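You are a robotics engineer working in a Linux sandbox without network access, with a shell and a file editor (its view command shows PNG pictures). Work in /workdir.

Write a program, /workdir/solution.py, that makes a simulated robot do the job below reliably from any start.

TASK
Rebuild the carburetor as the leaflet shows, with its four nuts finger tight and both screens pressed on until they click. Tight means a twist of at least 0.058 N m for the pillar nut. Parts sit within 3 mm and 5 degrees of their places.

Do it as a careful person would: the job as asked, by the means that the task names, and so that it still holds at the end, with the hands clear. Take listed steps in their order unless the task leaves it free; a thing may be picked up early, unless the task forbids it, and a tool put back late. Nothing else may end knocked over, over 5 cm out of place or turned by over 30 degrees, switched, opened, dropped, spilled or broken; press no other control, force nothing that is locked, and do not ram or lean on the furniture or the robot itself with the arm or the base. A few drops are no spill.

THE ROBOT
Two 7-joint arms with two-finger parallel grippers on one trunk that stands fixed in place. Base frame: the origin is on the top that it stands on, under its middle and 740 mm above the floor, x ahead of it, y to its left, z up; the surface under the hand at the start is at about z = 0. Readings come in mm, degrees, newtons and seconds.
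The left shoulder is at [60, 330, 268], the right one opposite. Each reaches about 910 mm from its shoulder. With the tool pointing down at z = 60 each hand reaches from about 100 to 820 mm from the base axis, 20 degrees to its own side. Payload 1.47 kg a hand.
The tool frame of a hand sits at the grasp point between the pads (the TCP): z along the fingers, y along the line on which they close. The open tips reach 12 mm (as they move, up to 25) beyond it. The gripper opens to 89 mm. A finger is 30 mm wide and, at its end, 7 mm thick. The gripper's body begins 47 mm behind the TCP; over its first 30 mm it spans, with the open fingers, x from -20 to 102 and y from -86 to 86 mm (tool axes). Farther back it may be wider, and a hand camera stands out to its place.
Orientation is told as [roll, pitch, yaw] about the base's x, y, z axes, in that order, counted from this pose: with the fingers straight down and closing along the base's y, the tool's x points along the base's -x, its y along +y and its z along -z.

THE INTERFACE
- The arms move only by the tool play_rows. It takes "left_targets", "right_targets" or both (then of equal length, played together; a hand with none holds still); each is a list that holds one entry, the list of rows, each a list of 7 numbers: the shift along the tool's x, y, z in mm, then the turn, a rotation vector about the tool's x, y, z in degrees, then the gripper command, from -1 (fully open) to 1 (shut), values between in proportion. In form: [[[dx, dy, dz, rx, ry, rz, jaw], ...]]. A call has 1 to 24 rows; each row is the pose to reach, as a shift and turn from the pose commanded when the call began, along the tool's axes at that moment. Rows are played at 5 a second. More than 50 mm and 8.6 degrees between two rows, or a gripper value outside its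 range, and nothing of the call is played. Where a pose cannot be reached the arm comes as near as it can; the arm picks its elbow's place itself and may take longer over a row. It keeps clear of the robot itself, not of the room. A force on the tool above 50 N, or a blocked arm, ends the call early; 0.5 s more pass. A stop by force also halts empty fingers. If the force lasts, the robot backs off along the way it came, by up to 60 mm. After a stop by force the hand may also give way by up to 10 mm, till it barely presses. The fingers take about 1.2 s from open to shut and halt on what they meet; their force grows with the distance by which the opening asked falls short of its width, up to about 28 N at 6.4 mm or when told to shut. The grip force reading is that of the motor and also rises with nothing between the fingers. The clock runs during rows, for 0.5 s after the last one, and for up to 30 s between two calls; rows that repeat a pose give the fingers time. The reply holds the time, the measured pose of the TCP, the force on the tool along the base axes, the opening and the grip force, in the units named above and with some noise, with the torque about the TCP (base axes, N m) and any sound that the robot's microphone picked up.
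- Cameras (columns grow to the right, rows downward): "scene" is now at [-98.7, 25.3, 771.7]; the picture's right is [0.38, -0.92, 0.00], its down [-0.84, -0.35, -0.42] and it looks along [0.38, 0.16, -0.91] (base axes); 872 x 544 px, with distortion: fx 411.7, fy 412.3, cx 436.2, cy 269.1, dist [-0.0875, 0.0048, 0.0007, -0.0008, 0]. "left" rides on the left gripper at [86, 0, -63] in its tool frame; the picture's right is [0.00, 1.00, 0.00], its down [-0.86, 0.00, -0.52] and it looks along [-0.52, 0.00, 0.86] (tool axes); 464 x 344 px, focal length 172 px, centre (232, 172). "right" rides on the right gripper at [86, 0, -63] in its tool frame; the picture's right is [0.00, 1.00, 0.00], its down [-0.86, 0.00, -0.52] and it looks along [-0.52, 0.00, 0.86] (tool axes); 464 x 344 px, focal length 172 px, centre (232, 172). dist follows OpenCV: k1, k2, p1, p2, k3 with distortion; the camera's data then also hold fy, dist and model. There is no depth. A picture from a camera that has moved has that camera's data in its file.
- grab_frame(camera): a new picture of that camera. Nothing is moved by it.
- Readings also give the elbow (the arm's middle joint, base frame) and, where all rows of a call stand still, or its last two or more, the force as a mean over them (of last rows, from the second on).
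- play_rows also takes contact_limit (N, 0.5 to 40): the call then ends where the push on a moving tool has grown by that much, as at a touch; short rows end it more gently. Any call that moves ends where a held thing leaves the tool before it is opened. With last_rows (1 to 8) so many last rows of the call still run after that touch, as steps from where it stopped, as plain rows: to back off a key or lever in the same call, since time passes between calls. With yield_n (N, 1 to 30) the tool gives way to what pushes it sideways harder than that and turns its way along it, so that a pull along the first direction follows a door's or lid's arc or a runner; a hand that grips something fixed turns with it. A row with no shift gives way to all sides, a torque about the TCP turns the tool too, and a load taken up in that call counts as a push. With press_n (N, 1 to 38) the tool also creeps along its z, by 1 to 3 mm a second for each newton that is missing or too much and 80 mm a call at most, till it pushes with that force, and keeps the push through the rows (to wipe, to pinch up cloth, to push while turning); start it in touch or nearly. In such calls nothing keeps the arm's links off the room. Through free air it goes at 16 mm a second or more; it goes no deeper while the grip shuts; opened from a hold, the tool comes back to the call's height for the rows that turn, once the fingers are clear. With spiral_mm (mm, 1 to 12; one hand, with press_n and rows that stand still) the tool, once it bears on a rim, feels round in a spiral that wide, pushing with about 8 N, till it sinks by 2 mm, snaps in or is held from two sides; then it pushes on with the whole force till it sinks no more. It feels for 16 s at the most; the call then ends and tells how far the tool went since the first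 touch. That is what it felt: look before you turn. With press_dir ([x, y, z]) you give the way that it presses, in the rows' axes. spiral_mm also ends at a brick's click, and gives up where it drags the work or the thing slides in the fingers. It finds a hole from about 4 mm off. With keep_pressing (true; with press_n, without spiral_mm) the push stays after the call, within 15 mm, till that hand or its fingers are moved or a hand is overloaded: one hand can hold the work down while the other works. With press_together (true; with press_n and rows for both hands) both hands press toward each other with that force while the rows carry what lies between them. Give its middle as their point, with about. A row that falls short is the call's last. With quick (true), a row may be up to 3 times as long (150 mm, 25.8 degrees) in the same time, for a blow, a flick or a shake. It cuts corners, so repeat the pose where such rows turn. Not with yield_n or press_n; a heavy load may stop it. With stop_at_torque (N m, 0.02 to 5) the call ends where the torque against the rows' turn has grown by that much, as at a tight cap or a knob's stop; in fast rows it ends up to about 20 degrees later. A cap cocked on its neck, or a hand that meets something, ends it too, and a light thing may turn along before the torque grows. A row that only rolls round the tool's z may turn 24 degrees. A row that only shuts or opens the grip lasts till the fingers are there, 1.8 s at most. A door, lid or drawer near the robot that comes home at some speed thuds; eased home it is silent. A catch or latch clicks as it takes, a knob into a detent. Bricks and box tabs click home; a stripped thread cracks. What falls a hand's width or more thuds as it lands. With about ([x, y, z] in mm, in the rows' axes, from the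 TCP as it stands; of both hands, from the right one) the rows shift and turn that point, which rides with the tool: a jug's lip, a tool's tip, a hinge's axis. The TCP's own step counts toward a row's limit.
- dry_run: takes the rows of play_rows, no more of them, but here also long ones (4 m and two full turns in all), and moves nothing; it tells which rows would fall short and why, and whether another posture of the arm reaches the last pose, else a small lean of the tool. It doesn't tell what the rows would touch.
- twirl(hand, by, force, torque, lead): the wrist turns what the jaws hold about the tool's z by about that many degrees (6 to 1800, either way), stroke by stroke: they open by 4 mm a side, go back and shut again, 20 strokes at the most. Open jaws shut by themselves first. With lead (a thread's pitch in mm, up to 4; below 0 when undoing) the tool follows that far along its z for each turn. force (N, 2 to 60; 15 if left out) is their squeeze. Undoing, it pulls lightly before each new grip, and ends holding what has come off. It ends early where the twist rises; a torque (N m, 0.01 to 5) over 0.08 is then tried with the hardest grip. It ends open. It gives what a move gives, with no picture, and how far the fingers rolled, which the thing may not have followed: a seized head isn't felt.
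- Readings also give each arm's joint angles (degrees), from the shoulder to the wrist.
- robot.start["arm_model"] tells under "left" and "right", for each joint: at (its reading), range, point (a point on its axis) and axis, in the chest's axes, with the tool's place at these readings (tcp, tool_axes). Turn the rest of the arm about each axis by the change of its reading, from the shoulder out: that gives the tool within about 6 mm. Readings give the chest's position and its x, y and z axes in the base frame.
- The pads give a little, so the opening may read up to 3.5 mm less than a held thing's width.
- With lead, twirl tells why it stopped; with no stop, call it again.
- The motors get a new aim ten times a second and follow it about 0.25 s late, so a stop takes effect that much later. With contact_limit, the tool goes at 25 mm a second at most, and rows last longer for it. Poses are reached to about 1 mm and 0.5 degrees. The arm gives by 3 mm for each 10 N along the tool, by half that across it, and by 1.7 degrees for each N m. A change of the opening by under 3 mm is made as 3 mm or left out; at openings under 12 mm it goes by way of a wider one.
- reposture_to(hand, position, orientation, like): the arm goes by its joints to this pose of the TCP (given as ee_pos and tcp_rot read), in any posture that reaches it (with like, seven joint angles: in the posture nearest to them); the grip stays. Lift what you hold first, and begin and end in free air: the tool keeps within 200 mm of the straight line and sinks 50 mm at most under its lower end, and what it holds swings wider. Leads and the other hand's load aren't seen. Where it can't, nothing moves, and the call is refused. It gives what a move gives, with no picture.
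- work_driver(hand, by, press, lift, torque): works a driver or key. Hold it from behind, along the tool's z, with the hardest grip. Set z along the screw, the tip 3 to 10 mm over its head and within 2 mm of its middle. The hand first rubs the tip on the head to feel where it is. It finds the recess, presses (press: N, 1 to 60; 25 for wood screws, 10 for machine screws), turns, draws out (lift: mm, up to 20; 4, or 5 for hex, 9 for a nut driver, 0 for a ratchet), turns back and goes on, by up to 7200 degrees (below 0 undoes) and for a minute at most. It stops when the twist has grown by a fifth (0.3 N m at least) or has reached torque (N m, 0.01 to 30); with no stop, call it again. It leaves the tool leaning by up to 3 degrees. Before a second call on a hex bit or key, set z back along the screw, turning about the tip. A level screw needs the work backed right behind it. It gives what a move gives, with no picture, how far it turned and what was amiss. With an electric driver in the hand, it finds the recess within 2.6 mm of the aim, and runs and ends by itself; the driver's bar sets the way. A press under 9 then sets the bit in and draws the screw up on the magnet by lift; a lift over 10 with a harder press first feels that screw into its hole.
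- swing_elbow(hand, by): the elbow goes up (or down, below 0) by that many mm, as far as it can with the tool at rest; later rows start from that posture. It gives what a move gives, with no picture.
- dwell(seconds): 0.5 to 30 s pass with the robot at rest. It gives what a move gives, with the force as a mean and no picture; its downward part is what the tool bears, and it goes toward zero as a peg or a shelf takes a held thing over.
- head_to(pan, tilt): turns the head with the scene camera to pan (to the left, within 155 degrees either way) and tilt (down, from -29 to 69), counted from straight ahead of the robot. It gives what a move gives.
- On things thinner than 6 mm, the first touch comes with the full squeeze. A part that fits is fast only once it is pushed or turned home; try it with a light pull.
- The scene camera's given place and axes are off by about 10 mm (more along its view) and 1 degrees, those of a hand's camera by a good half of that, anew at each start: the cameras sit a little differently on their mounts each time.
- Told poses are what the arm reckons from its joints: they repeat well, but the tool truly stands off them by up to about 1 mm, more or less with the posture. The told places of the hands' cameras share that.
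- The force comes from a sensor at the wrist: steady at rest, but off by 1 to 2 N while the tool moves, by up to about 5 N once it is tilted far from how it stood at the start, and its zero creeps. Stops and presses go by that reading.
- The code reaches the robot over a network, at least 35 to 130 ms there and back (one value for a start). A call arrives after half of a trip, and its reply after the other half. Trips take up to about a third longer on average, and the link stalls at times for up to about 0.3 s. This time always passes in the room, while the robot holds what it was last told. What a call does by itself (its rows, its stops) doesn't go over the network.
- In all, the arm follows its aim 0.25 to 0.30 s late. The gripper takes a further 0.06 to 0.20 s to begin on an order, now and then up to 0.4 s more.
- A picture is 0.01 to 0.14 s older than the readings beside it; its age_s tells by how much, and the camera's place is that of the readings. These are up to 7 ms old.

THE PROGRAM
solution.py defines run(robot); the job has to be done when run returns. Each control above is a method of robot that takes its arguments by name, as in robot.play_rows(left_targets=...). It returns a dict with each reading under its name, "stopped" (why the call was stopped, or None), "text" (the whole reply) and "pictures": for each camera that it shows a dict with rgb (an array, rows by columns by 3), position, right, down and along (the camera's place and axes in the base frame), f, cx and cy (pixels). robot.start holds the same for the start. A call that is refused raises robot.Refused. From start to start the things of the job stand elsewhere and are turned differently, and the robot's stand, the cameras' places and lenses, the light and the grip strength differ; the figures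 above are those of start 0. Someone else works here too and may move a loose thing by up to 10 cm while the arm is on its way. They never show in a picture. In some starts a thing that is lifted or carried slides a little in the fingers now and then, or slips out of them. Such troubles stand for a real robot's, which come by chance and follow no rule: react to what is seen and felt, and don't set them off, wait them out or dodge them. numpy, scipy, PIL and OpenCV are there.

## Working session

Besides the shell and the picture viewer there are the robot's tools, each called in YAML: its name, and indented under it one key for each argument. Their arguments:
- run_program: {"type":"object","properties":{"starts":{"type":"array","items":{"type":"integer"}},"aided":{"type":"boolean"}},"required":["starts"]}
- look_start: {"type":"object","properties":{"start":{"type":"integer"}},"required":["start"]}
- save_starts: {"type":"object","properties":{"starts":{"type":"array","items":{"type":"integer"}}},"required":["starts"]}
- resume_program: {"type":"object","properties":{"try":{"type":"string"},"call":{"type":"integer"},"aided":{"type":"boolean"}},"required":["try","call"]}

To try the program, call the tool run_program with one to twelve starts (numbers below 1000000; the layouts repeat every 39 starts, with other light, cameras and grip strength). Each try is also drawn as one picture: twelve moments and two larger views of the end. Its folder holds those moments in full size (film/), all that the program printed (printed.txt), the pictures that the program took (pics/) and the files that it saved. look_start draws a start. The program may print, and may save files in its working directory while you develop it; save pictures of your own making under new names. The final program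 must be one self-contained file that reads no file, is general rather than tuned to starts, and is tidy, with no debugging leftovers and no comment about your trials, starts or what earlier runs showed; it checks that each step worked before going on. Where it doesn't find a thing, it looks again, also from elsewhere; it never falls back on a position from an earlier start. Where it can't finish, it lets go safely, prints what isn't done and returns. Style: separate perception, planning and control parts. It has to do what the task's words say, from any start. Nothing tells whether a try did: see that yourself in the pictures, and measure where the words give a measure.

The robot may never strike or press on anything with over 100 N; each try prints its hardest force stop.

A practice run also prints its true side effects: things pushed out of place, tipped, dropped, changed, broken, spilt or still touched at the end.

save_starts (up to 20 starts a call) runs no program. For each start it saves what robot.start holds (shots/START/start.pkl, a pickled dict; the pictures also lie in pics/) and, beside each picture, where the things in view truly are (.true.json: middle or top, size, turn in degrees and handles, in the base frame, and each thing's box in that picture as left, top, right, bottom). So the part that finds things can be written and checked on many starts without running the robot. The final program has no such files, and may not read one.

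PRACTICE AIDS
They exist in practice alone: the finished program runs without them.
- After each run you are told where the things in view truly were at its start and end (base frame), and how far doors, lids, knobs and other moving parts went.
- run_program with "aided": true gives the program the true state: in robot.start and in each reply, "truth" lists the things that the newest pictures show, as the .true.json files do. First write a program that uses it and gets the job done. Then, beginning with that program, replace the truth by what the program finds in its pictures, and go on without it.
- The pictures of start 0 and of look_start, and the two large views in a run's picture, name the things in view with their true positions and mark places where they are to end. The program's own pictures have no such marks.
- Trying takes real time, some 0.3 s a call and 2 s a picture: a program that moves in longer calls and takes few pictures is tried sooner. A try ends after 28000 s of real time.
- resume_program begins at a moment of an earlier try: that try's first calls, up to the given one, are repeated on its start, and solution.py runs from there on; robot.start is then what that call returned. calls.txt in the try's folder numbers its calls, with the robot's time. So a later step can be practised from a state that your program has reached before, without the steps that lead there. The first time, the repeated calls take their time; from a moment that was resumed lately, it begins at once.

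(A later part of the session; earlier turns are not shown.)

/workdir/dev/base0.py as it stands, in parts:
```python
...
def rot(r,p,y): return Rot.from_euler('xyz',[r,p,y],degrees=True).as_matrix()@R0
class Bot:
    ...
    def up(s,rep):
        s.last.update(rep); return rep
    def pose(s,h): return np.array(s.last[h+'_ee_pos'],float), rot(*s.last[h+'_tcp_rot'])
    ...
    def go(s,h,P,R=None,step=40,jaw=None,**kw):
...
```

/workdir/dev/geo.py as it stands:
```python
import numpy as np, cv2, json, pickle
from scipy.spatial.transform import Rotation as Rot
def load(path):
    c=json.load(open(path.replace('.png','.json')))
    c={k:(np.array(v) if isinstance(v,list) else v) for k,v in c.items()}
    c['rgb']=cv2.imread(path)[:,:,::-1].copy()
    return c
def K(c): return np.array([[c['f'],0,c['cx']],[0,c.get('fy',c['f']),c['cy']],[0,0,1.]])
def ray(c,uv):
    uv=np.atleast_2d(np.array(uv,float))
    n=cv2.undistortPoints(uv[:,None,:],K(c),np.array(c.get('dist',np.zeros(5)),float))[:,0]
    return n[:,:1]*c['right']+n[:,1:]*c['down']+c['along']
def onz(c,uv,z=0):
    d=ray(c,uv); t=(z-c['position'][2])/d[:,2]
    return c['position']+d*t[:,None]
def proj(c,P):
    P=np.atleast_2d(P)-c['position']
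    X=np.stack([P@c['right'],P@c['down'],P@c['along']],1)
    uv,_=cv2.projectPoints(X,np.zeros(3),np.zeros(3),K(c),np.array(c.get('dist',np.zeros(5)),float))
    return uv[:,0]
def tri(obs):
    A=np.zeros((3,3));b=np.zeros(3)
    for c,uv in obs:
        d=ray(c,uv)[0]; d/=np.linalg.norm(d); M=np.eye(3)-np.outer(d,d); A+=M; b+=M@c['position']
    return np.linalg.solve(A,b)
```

View /tmp/m.png

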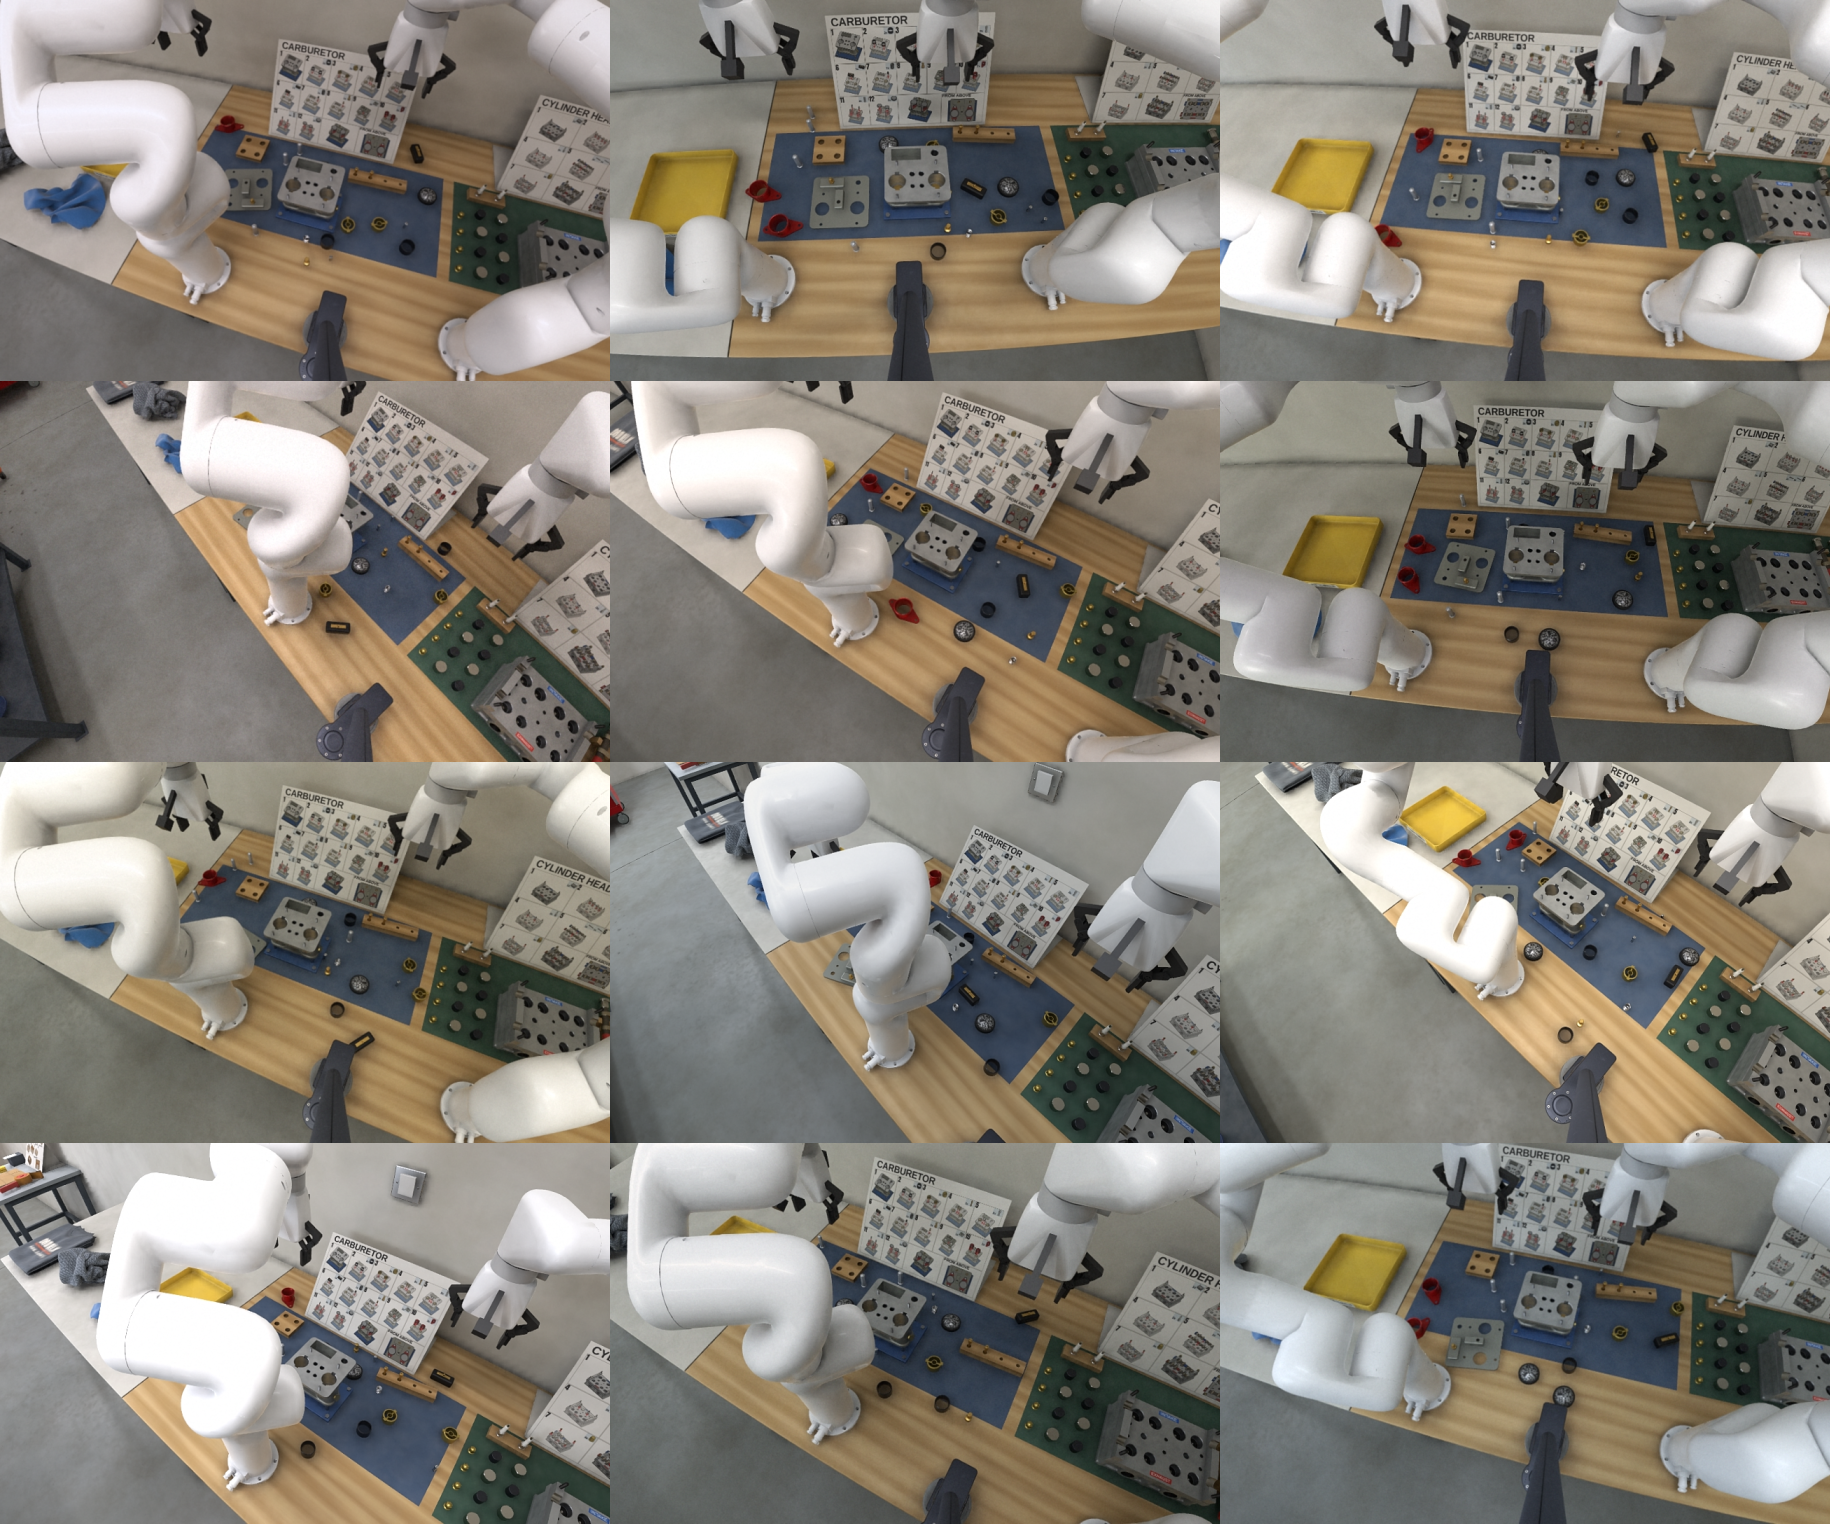

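```bash
cd /workdir/dev; cat > kin0.py <<'E'
class Chain:
    def __init__(s,m,chest):
        s.at=np.array(m['at']); s.rng=np.array(m['range']); s.pt=np.array(m['point'])+chest; s.ax=np.array(m['axis'])
        s.ax/=np.linalg.norm(s.ax,axis=1)[:,None]
        s.tcp=np.array(m['tcp'])+chest; s.R=np.array(m['tool_axes']).T; s.sign=np.sign(s.ax[0,2])
    def fk(s,q):
        R=np.eye(3); t=np.zeros(3); pts=[];axs=[]
        Rs=Rot.from_rotvec(s.ax*np.radians(q-s.at)[:,None]).as_matrix()
        for i in range(7):
            pts.append(R@s.pt[i]+t); axs.append(R@s.ax[i])
            t=t+R@(s.pt[i]-Rs[i]@s.pt[i]); R=R@Rs[i]
        return R@s.tcp+t,R@s.R,np.array(pts),np.array(axs)
    def ik(s,P,R,q3=0):
        d=np.array(P)-s.pt[0]; az=np.degrees(np.arctan2(d[1],d[0]))
        yaw=np.degrees(np.arctan2(-R[1,0],-R[0,0]))
        q=np.array([s.sign*az-q3,0,q3,70,0,70,(s.sign*(az-yaw))%360-180.])
        for _ in range(60):
            p,r,pts,axs=s.fk(q)
            e=np.r_[(P-p)/200,Rot.from_matrix(R@r.T).as_rotvec()]
            if np.abs(e).max()<2e-4: break
            J=np.vstack([np.cross(axs,p-pts).T/200,axs.T]); J[:,2]=0
            dq=np.degrees(J.T@np.linalg.solve(J@J.T+1e-3*np.eye(6),e))
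            q+=dq*min(1,25/np.abs(dq).max())
        else: return None
        q[6]=(q[6]+180)%360-180
        return q
E
cat > /tmp/a.py <<'E'
exec(open('base0.py').read()); exec(open('kin0.py').read())
d=pickle.load(open('../shots/0/start.pkl','rb'))
np.set_printoptions(precision=1,suppress=True,linewidth=150)
for h,sy in (('left',1),('right',-1)):
    c=Chain(d['arm_model'][h],np.array(d['chest position']))
    print(c.fk(np.zeros(7))[2],c.fk(np.zeros(7))[0])
    for r in (100,130,160,200,300,500,650,700,750):
        print(r,[c.ik(np.array([60+r,330*sy,z]),rot(0,0,90)) for z in (15,130,250)])
E
python3 - < /tmp/a.py
```

```text
[[  59.9  330.   267.8]
 [  59.9  330.   267.8]
 [  59.9  330.   560.8]
 [ 112.4  330.   560.8]
 [  35.   330.   903.3]
 [  35.   330.   903.3]
 [ -41.   330.  1000.3]] [ -41.   330.  1150.1]
100 [None, array([   0. , -107.3,    0. ,  185.5,   -0. ,  101.8,  -90. ]), array([  0. , -86.5,   0. , 162.4,  -0. , 104.1, -90. ])]
130 [array([  0. , -81.8,   0. , 201.1,  -0. ,  60.7, -90. ]), array([  0. , -89.7,   0. , 183.5,  -0. ,  86.3, -90. ]), array([  0. , -78.4,   0. , 161.4,  -0. ,  97. , -90. ])]
160 [array([  0. , -39.4,   0. , 191.3,   0. ,  28.1, -90. ]), array([  0. , -73.6,   0. , 180.3,  -0. ,  73.3, -90. ]), array([  0. , -70.2,   0. , 159.7,  -0. ,  90.4, -90. ])]
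200 [array([  0. , -22.5,   0. , 182.9,   0. ,  19.5, -90. ]), array([  0. , -55.8,   0. , 174.9,  -0. ,  60.8, -90. ]), array([  0. , -59.4,   0. , 156.5,  -0. ,  82.9, -90. ])]
300 [array([  0. ,  -1.9,   0. , 163.6,   0. ,  18.4, -90. ]), array([  0. , -25.5,   0. , 158.7,  -0. ,  46.8, -90. ]), array([  0. , -34.9,   0. , 144.4,  -0. ,  70.5, -90. ])]
500 [array([  0. ,  25.7,   0. , 121.7,   0. ,  32.5, -90. ]), array([  0. ,  12.5,   0. , 118.5,  -0. ,  49.1, -90. ]), array([  0. ,   5. ,   0. , 107.3,  -0. ,  67.7, -90. ])]
650 [array([  0. ,  50.1,   0. ,  78.6,  -0. ,  51.3, -90. ]), array([  0. ,  40.9,   0. ,  74.6,  -0. ,  64.4, -90. ]), array([  0. ,  38.8,   0. ,  58.5,  -0. ,  82.7, -90. ])]
700 [array([  0. ,  63.1,   0. ,  54.8,  -0. ,  62.1, -90. ]), array([  0. ,  56.4,   0. ,  47.9,  -0. ,  75.7, -90. ]), None]
750 [None, None, None]
[[  59.9 -330.   267.8]
 [  59.9 -330.   267.8]
 [  59.8 -330.   560.9]
 [ 112.4 -330.1  560.8]
 [  34.9 -330.   903.3]
 [  34.9 -330.   903.3]
 [ -41.  -330.  1000.3]] [ -41.  -329.9 1150.1]
100 [None, array([  -0.1, -107.2,    0. ,  185.5,   -0. ,  101.8,   89.9]), array([ -0.1, -86.5,   0. , 162.4,  -0. , 104.1,  89.9])]
130 [array([ -0. , -81.9,   0. , 201.1,  -0. ,  60.8,  90. ]), array([ -0. , -89.7,   0. , 183.4,  -0. ,  86.3,  90. ]), array([ -0. , -78.4,   0. , 161.4,  -0. ,  97. ,  90. ])]
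160 [array([ -0. , -39.4,   0. , 191.3,  -0. ,  28.1,  90. ]), array([ -0. , -73.6,   0. , 180.3,  -0. ,  73.3,  90. ]), array([ -0. , -70.2,   0. , 159.7,  -0. ,  90.4,  90. ])]
200 [array([ -0. , -22.5,   0. , 182.9,  -0. ,  19.6,  90. ]), array([ -0. , -55.8,   0. , 174.9,  -0. ,  60.9,  90. ]), array([ -0. , -59.4,   0. , 156.5,  -0. ,  82.9,  90. ])]
300 [array([ -0. ,  -1.9,   0. , 163.6,  -0. ,  18.4,  90. ]), array([ -0. , -25.5,   0. , 158.7,  -0. ,  46.8,  90. ]), array([ -0. , -34.9,   0. , 144.4,  -0. ,  70.5,  90. ])]
500 [array([ -0. ,  25.7,   0. , 121.7,  -0. ,  32.5,  90. ]), array([ -0. ,  12.5,   0. , 118.4,  -0. ,  49.1,  90. ]), array([ -0. ,   5. ,   0. , 107.3,  -0. ,  67.7,  90. ])]
650 [array([-0. , 50.1,  0. , 78.6, -0. , 51.3, 90. ]), array([-0. , 40.9,  0. , 74.6, -0. , 64.4, 90. ]), array([-0. , 38.8,  0. , 58.5, -0. , 82.7, 90. ])]
700 [array([-0. , 63.1,  0. , 54.8, -0. , 62.1, 90. ]), array([-0. , 56.4,  0. , 47.9, -0. , 75.7, 90. ]), None]
750 [None, None, None]
```

```bash
cd /workdir/dev; python3 - <<'E'
import json,collections,numpy as np,pickle
for i in range(20):
    T={}
    for c in ('scene','left','right'):
        for t in json.load(open(f'/workdir/shots/{i}/pics/000_{c}.true.json'))['things']: T[tuple(t['centre'])]=t
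    o=[]
    for t in T.values():
        x,y,_=t['centre']; dl=np.hypot(x-60,y-330); dr=np.hypot(x-60,y+330)
        if not(215<dl<700 or 215<dr<700) or np.hypot(x,y)<130: o.append(f"{t['name'].split()[-1]}({x:.0f},{y:.0f}) L{dl:.0f} R{dr:.0f}")
    print(i,len(T),o)
E
```

```text
0 16 ['tube(87,16) L315 R347', 'trumpet(240,405) L195 R757', 'nut(173,478) L186 R816']
1 16 ['nut(197,421) L164 R763']
2 16 ['trumpet(190,359) L133 R701']
3 16 []
4 16 ['venturi(111,36) L298 R370', 'nut(184,362) L128 R703']
5 16 ['nut(192,431) L166 R772']
6 16 ['cover(125,476) L160 R809']
7 16 ['trumpet(244,353) L185 R707']
8 16 []
9 16 ['tube(247,-375) L729 R192']
10 16 ['trumpet(176,395) L133 R734']
11 16 ['tube(178,507) L213 R845']
12 16 []
13 16 []
14 16 ['float(114,-42) L376 R293', 'cover(236,401) L190 R752']
15 16 ['venturi(161,391) L118 R728', 'trumpet(630,738) L701 R1211']
16 16 ['tube(53,94) L236 R424']
17 16 []
18 16 ['cover(167,514) L213 R851']
19 16 ['trumpet(202,423) L170 R766']
```

```bash
cd /workdir/dev; cat base0.py kin0.py > ../solution.py; cat >> ../solution.py <<'E'
def run(robot):
    np.set_printoptions(precision=1,suppress=True,linewidth=150)
    b=Bot(robot); log=[]
    C={h:Chain(robot.start['arm_model'][h],np.array(robot.start['chest position'])) for h in ('left','right')}
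    def rp(h,P,rpy,like=True):
        q=C[h].ik(np.array(P,float),rot(*rpy)); t=time.time(); t0=b.last['t']
        try:
            rep=b.up(robot.reposture_to(hand=h,position=list(map(float,P)),orientation=list(map(float,rpy)),**({'like':list(map(float,q))} if q is not None and like else {})))
            print('rp',h,np.array(P),rpy,round(time.time()-t,1),round(rep['t']-t0,1),rep['stopped'],rep[h+'_ee_pos'],rep[h+'_joint angles'])
            return True
        except robot.Refused as e: print('refused',h,P,rpy,e)
    def shot(h,tag):
        rep=b.up(robot.grab_frame(camera=h)); log.append((tag,h,b.pose(h),rep['pictures'][h]))
    def view(h,T,yaw,tz,xt,tag,pitch=0):
        R=rot(0,pitch,yaw); P=np.array([T[0],T[1],tz])-rot(0,0,yaw)[:,0]*xt
        p,r=b.pose(h)
        if np.linalg.norm(Rot.from_matrix(r.T@R).as_rotvec())>0.6 or np.linalg.norm(p[:2]-P[:2])>70:
            if p[2]<185: b.go(h,[p[0],p[1],190])
            if not rp(h,[P[0],P[1],max(190,tz)],[0,pitch,yaw]): return
        b.go(h,P,R); b.up(robot.dwell(seconds=0.5)); shot(h,tag)
    rp('left',[300,600,350],[0,0,0])
    for yaw in (-20,60,130,200,270): view('right',(295,80),yaw,200,35,'body')
    for p in (-20,20): view('right',(295,80),-20,200,35,'body',p)
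    view('right',(295,80),-20,160,35,'body')
    for tag,T,yaws,tz in [('booster',(138,116),(90,-90,140),45),('choke',(426,14),(90,150),55),('emul',(395,-142),(0,120,-90),75),('jet',(283,-221),(0,90,180),45),('screen',(250,-100),(10,100,-80),45),
         ('float',(168,-233),(180,120,-120),60),('spring',(127,-155),(180,120),45),('plunger',(132,-102),(180,120),50),('cover',(267,281),(-90,0,170),75),('nut',(391,195),(-90,-150),70)]:
        for y in yaws: view('right',T,y,tz,25 if tag!='cover' else 15,tag)
    p,r=b.pose('right'); b.go('right',[p[0],p[1],200])
    rp('right',[300,-500,350],[0,0,0])
    for yaw in (0,60,130,200,270): view('left',(295,80),yaw,200,35,'body')
    for y in (0,-90,180): view('left',(434,477),y,60,25,'trumpet')
    p,r=b.pose('left'); b.go('left',[p[0],p[1],200])
    for P in ([190,330,200],[190,330,100]):
        for yaw in (180,120,90):
            rows=b.rows('left',P,rot(0,0,yaw),1000,1000)
            print('DRY',P,yaw,robot.dry_run(left_targets=[rows])['text'][-500:])
    rp('left',[300,330,200],[0,0,180])
    for z in (200,100): 
        rep=b.go('left',[190,330,z],rot(0,0,180)); print(rep['left_ee_pos'],rep['left_joint angles'],rep['text'][-300:])
    rep=b.go('left',[300,330,200],rot(0,0,180))
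    pickle.dump(log,open('log.pkl','wb'))
E
```

```text
(no output)
```

run_program:
  starts: [0]

```text
start 0: the program ran to its end; ended at 265 s after 202 calls; force stops 2, the hardest at 50 N; side effects: none; picture: runs/005_start0/film.png
truly, at the start (base frame, mm): choke tube middle [87.0, 16.0, 13.0], turned 43.0 degrees; choke tube middle [426.0, 14.0, 13.0], turned 94.0 degrees; booster venturi middle [97.0, -218.0, 12.0], turned -141.0 degrees; booster venturi middle [138.0, 116.0, 12.0], turned -144.0 degrees; emulsion tube middle [391.0, -120.0, 28.0], turned -79.0 degrees; emulsion tube middle [400.0, -165.0, 28.0], turned -70.0 degrees; idle jet middle [348.0, -47.0, 14.0], turned 28.0 degrees; idle jet middle [283.0, -221.0, 14.0], turned -119.0 degrees; fuel float middle [168.0, -233.0, 17.0], turned 99.0 degrees; pump spring middle [127.0, -155.0, 10.0], turned -80.0 degrees; pump plunger middle [132.0, -102.0, 18.0], turned 76.0 degrees; carburetor cover middle [267.0, 281.0, 17.0], turned 10.0 degrees; air trumpet middle [240.0, 405.0, 18.0], turned -90.0 degrees; air trumpet middle [434.0, 477.0, 18.0], turned -162.0 degrees; pillar nut middle [173.0, 478.0, 25.0], turned -115.0 degrees; pillar nut middle [391.0, 195.0, 25.0], turned -154.0 degrees
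truly, at the end (base frame, mm): choke tube middle [87.0, 16.0, 13.0], turned 43.0 degrees; choke tube middle [426.0, 14.0, 13.0], turned 94.0 degrees; booster venturi middle [97.0, -218.0, 12.0], turned -141.0 degrees; booster venturi middle [138.0, 116.0, 12.0], turned -144.0 degrees; emulsion tube middle [391.0, -120.0, 28.0], turned -79.0 degrees; emulsion tube middle [400.0, -165.0, 28.0], turned -70.0 degrees; idle jet middle [348.0, -47.0, 14.0], turned 28.0 degrees; idle jet middle [283.0, -221.0, 14.0], turned -119.0 degrees; fuel float middle [168.0, -233.0, 17.0], turned 99.0 degrees; pump spring middle [127.0, -155.0, 10.0], turned -80.0 degrees; pump plunger middle [132.0, -102.0, 18.0], turned 76.0 degrees; carburetor cover middle [267.0, 281.0, 17.0], turned 10.0 degrees; air trumpet middle [240.0, 405.0, 18.0], turned -90.0 degrees; air trumpet middle [434.0, 477.0, 18.0], turned -162.0 degrees; pillar nut middle [173.0, 478.0, 25.0], turned -115.0 degrees; pillar nut middle [391.0, 195.0, 25.0], turned -154.0 degrees
0. ] [0, 0, 200] 2.7 2.3 None [262.0, 68.0, 200.4] [50.3, -25.5, 1.9, 146.1, 1.0, 59.6, 71.5]
rp left [295.  45. 200.] [0, 0, 270] 2.9 2.1 None [295.3, 44.7, 200.1] [47.9, -17.4, 2.4, 139.5, 0.9, 57.9, 139.7]
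rp left [459. 477. 190.] [0, 0, 0] 2.8 2.1 None [458.8, 478.0, 189.9] [-19.7, -5.8, -0.7, 130.0, 0.1, 55.9, 159.6]
rp left [434. 452. 190.] [0, 0, -90] 3.6 2.5 None [433.9, 452.2, 189.6] [-16.7, -12.0, -1.4, 136.3, -0.4, 55.6, 72.2]
rp left [409. 477. 190.] [0, 0, 180] 3.5 2.6 None [408.5, 477.3, 190.1] [-20.0, -15.0, -2.9, 139.1, -0.7, 55.8, -22.5]
DRY [190, 330, 200] 180 every row is in reach
DRY [190, 330, 200] 120 every row is in reach
DRY [190, 330, 200] 90 left hand would fall short: row 1 (row 1: the arm would meet the robot's body; short by 31.0 mm and 10.0 degrees; no clear posture reaches the last pose from here; it does with the tool turned by [0.0, 15.0, 0.0] degrees about the base axes)
DRY [190, 330, 100] 180 left hand would fall short: row 1 (row 1: joint 2, 4 at its end (1 is at the shoulder); short by 7.0 mm and 0.0 degrees; another posture of the arm reaches the last pose)
DRY [190, 330, 100] 120 left hand would fall short: row 1 (row 1: joint 2, 4 at its end (1 is at the shoulder); short by 7.0 mm and 1.0 degrees; no clear posture reaches the last pose from here; it does with the tool turned by [-8.0, 13.0, 0.0] degrees about the base axes)
DRY [190, 330, 100] 90 left hand would fall short: row 1 (row 1: the arm would meet the robot's body; short by 30.0 mm and 9.0 degrees; no clear posture reaches the last pose from here; it does with the tool turned by [-21.0, 21.0, 0.0] degrees about the base axes)
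rp left [300 330 200] [0, 0, 180] 1.9 1.7 None [300.1, 329.7, 199.9] [0.2, -48.1, 0.2, 160.1, -0.2, 67.9, 0.2]
[190.1, 330.0, 200.0] [0.1, -83.1, -0.2, 170.7, 0.0, 92.4, -0.1] : [-42.9, -255.0, 537.1]
left joints allow a turn about the tool's z of: [60.0, -50.0]
chest position: [-0.1, 0.0, 267.8]
chest axes: [[1.0, 0.0, 0.0], [0.0, 1.0, 0.0], [0.0, 0.0, 1.0]]
head pan, tilt: [22.4, 65.5]
hardest press of base, trunk or arm so far: 48 N
stops so far: 4, the hardest at 50 N
[190.1, 329.9, 140.5] [-14.6, -90.6, 15.8, 181.1, 15.7, 89.6, -14.7] : [-42.9, -255.0, 537.1]
left joints allow a turn about the tool's z of: [60.0, -20.0]
chest position: [-0.1, 0.1, 267.8]
chest axes: [[1.0, 0.0, 0.0], [0.0, 1.0, 0.0], [0.0, 0.0, 1.0]]
head pan, tilt: [22.4, 65.5]
hardest press of base, trunk or arm so far: 48 N
stops so far: 4, the hardest at 50 N
```

```bash
cd /workdir/runs/005_start0; ls; grep -n -B1 -E "STOP|refused" printed.txt | cut -c1-330; head -8 printed.txt | cut -c1-200
```

```text
calls.txt
film
film.png
log.pkl
pics
printed.txt
solution.py
9-rp right [138. 141. 190.] [0, 0, 90] 6.5 6.1 None [137.8, 140.6, 189.7] [68.4, 3.9, 12.5, 119.0, -1.0, 57.3, 171.4]
10:STOP stopped in row 4 (right hand): the force on the tool passed its limit at 50 N (the readings are from after the stop); the commanded pose is now the measured one
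11-rp right [138.  91. 190.] [0, 0, -90] 4.9 4.3 None [138.3, 90.7, 189.8] [75.4, -5.4, 4.0, 129.5, 0.3, 55.8, -10.5]
12:STOP stopped in row 4 (right hand): the force on the tool passed its limit at 50 N (the readings are from after the stop); the commanded pose is now the measured one
--
25-rp right [ 143. -233.  190.] [0, 0, 180] 3.1 2.8 None [142.7, -233.0, 189.9] [47.4, -84.9, 1.3, 172.7, 1.4, 92.4, 47.8]
26:STOP stopped in row 4 (right hand): the arm was blocked (forearm on something outside); the commanded pose is now the measured one
27-rp right [ 155.5 -211.3  190. ] [0, 0, 120] 2.3 1.9 None [155.8, -211.3, 189.7] [48.7, -76.0, 1.8, 171.1, 1.8, 85.0, 109.1]
28:STOP stopped in row 4 (right hand): the arm was blocked (forearm on something outside); the commanded pose is now the measured one
29:refused right [np.float64(155.5), np.float64(-254.65063509461098), 190] [0, 0, -120] it found no way there; nothing moved
--
34-rp right [267. 266. 190.] [0, 0, -90] 4.3 3.7 None [267.0, 265.5, 189.8] [69.2, 33.7, 2.3, 76.7, -1.3, 69.6, -18.6]
35:refused right [np.float64(282.0), np.float64(281.0), 190] [0, 0, 0] it found no way there; nothing moved
rp left [300 600 350] [0, 0, 0] 2.1 1.6 None [299.5, 600.1, 349.9] [-48.5, -22.8, 0.0, 119.4, 0.1, 83.2, 131.5]
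rp right [327.9  68.  200. ] [0, 0, -20] 1.9 1.6 None [327.9, 68.1, 200.0] [53.3, 3.6, 2.8, 117.5, -0.2, 58.9, -103.9]
rp right [312.5 110.3 200. ] [0, 0, 60] 3.3 2.2 None [312.5, 110.6, 200.0] [32.5, 9.8, 29.4, 111.2, -5.7, 60.2, -175.6]
rp right [272.5 106.8 200. ] [0, 0, 130] 7.2 6.5 None [272.3, 106.6, 199.9] [52.3, 4.8, 12.1, 116.1, -1.1, 59.3, 115.0]
rp right [262.1  68.  200. ] [0, 0, 200] 2.4 2.2 None [262.4, 67.9, 200.1] [49.9, -2.7, 13.2, 124.7, 0.4, 57.9, 42.9]
rp right [295.  45. 200.] [0, 0, 270] 2.6 2.3 None [295.0, 44.7, 199.6] [48.0, -3.3, 9.6, 125.4, 1.0, 57.9, -33.0]
rp right [327.9  68.  200. ] [0, -20, -20] 2.2 1.8 None [328.1, 68.8, 200.0] [50.4, 2.3, 13.9, 121.1, -24.7, 57.0, -82.1]
rp right [327.9  68.  200. ] [0, 20, -20] 2.0 1.7 None [328.3, 68.3, 200.4] [45.7, 9.0, 2.3, 110.9, 19.3, 69.1, -120.5]
```

```bash
cd /workdir/dev; cat > /tmp/a.py <<'E'
from geo import *
L=pickle.load(open('../runs/005_start0/log.pkl','rb'))
for i,(tag,h,(p,R),c) in enumerate(L): print(i,tag,h,p.round(0),end=' | ')
T={'booster':(138,116,12),'choke':(426,14,13),'emul':(395,-142,30),'jet':(283,-221,14),'screen':(250,-100,8),'float':(168,-233,17),'spring':(127,-155,10),'plunger':(132,-102,18),'cover':(267,281,10),'nut':(391,195,25),'trumpet':(434,477,18)}
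ims=[]
for i,(tag,h,(p,R),c) in enumerate(L):
    if tag=='body': continue
    u,v=proj(c,np.array(T[tag],float))[0]; d=(T[tag]-c['position'])@c['along']
    w={'cover':95,'trumpet':55,'float':45,'emul':45,'screen':45,'nut':35}.get(tag,30)*172/d
    s=150/w
    M=np.array([[-s,0,150+s*u],[0,-s,150+s*v]])
    im=cv2.warpAffine(c['rgb'],M,(300,300),flags=cv2.INTER_CUBIC)
    im=(255*(im/255.)**.75).astype(np.uint8)
    cv2.putText(im,str(i),(2,14),0,.5,(255,255,0)); ims.append(im)
while len(ims)%6: ims.append(ims[0]*0)
cv2.imwrite('/tmp/m.png',np.vstack([np.hstack(ims[i:i+6]) for i in range(0,len(ims),6)])[:,:,::-1])
E
python3 - < /tmp/a.py
```

```text
0 body right [328.  68. 200.] | 1 body right [313. 110. 200.] | 2 body right [273. 107. 200.] | 3 body right [262.  68. 200.] | 4 body right [295.  45. 201.] | 5 body right [328.  67. 200.] | 6 body right [327.  68. 199.] | 7 body right [328.  68. 161.] | 8 booster right [135. 146.  80.] | 9 booster right [137.  91.  81.] | 10 booster right [118. 132.  45.] | 11 choke right [428.  40.  58.] | 12 choke right [404.  27.  55.] | 13 emul right [ 420. -142.   75.] | 14 emul right [ 382. -120.   76.] | 15 emul right [ 395. -167.   76.] | 16 jet right [ 308. -222.   44.] | 17 jet right [ 282. -196.   45.] | 18 jet right [ 258. -221.   46.] | 19 screen right [275. -95.  45.] | 20 screen right [245. -75.  46.] | 21 screen right [ 254. -125.   45.] | 22 float right [ 145. -236.  117.] | 23 float right [ 161. -217.   89.] | 24 spring right [ 102. -154.   45.] | 25 spring right [ 116. -134.   45.] | 26 plunger right [ 108. -101.   50.] | 27 plunger right [119. -81.  50.] | 28 cover right [268. 267.  76.] | 29 cover right [252. 283.  74.] | 30 nut right [391. 170.  71.] | 31 nut right [370. 182.  70.] | 32 body left [330.  81. 200.] | 33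 body left [313. 110. 200.] | 34 body left [273. 107. 201.] | 35 body left [262.  68. 199.] | 36 body left [295.  45. 200.] | 37 trumpet left [459. 476.  60.] | 38 trumpet left [434. 452.  60.] | 39 trumpet left [409. 477.  60.] | 
```

View /tmp/m.png

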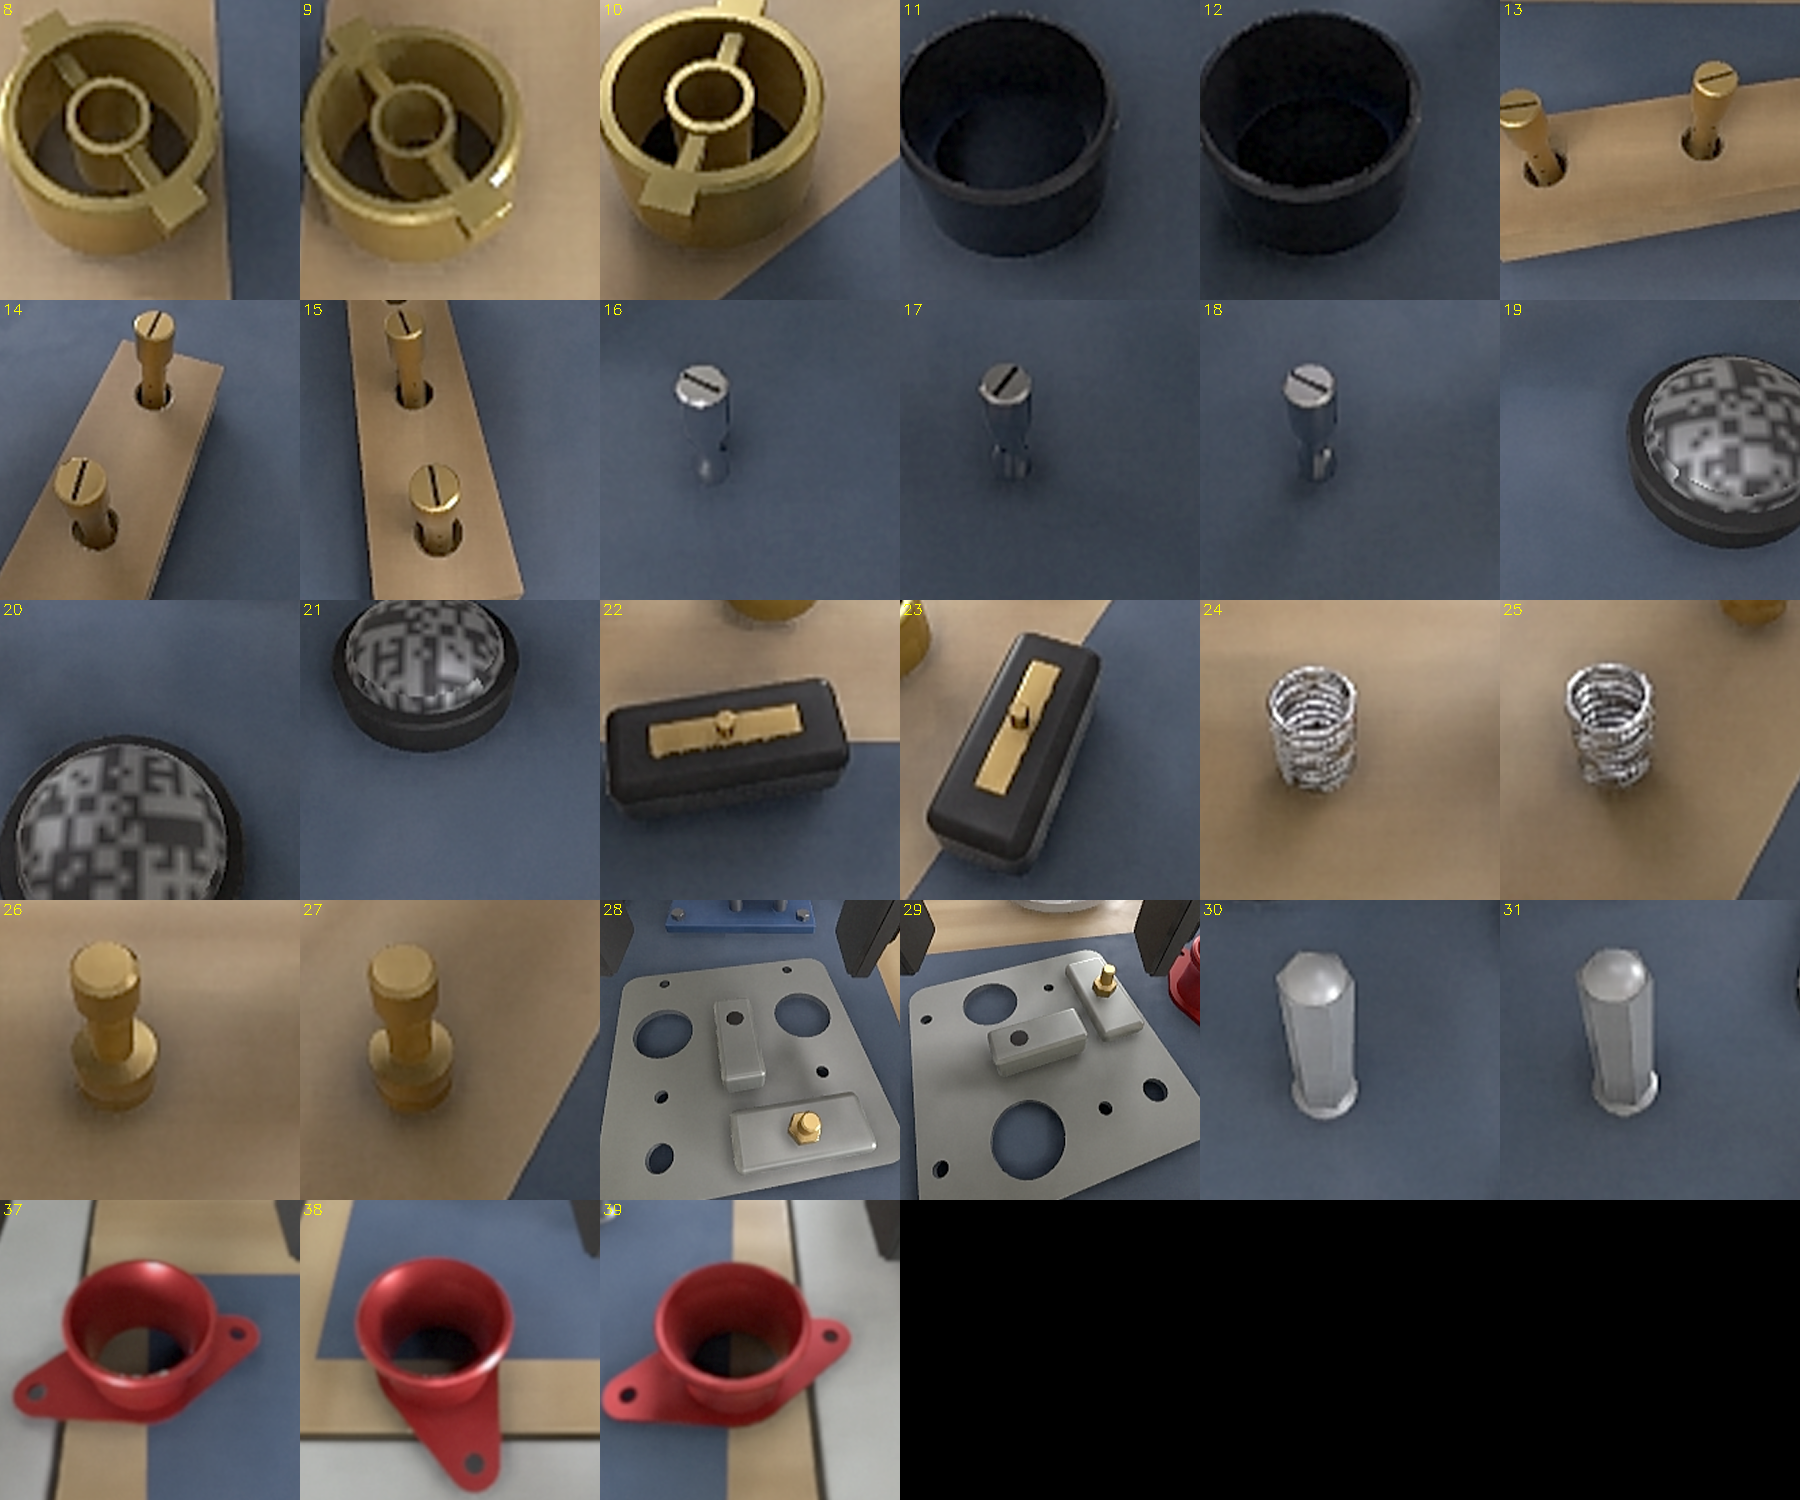

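View /workdir/runs/005_start0/film.png

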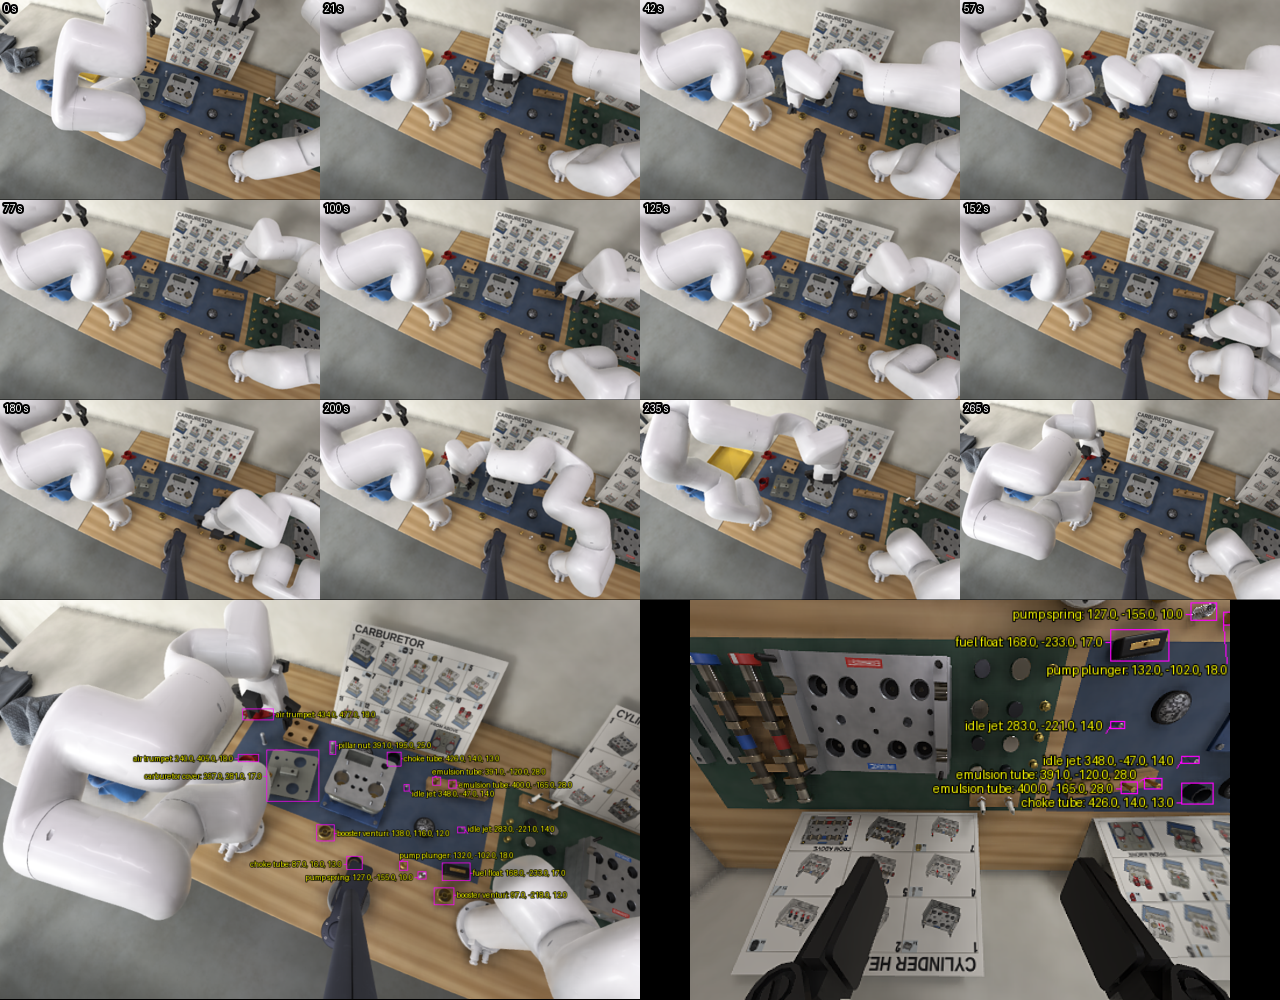

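```bash
cd /workdir/dev; cat > /tmp/a.py <<'E'
from geo import *
L=pickle.load(open('../runs/005_start0/log.pkl','rb'))
for i in (0,1,5,32,33):
    tag,h,(p,R),c=L[i]
    print((R.T@(c['position']-p)).round(2),(R.T@c['along']).round(4),(R.T@c['right']).round(4))
def rect(c,z,cx=295,cy=80,w=180,s=4):
    U,V=np.meshgrid(np.arange(-w/2,w/2,1/s),np.arange(-w/2,w/2,1/s))
    P=np.stack([cx-V,cy-U,np.full_like(U,z)],-1)
    uv=proj(c,P.reshape(-1,3)).reshape(*U.shape,2).astype(np.float32)
    return cv2.remap(c['rgb'],uv[...,0],uv[...,1],cv2.INTER_CUBIC)
cv2.imwrite('/tmp/m.png',np.hstack([rect(L[i][3],112) for i in (0,3)])[:,:,::-1])
E
python3 - < /tmp/a.py
```

```text
[ 86.66   0.52 -63.25] [-0.5165 -0.0024  0.8562] [-6.0e-04  1.0e+00  2.4e-03]
[ 85.82   0.32 -63.2 ] [-5.152e-01 -2.000e-04  8.571e-01] [-3.e-04  1.e+00 -0.e+00]
[ 86.41   0.78 -63.67] [-0.5159 -0.0015  0.8567] [1.0000e-03 1.0001e+00 2.4000e-03]
[ 85.98  -1.27 -63.9 ] [-0.5161 -0.0014  0.8565] [2.0e-04 1.0e+00 1.8e-03]
[ 87.32  -0.5  -63.76] [-5.155e-01  6.000e-04  8.568e-01] [-3.000e-04  9.999e-01 -9.000e-04]
```

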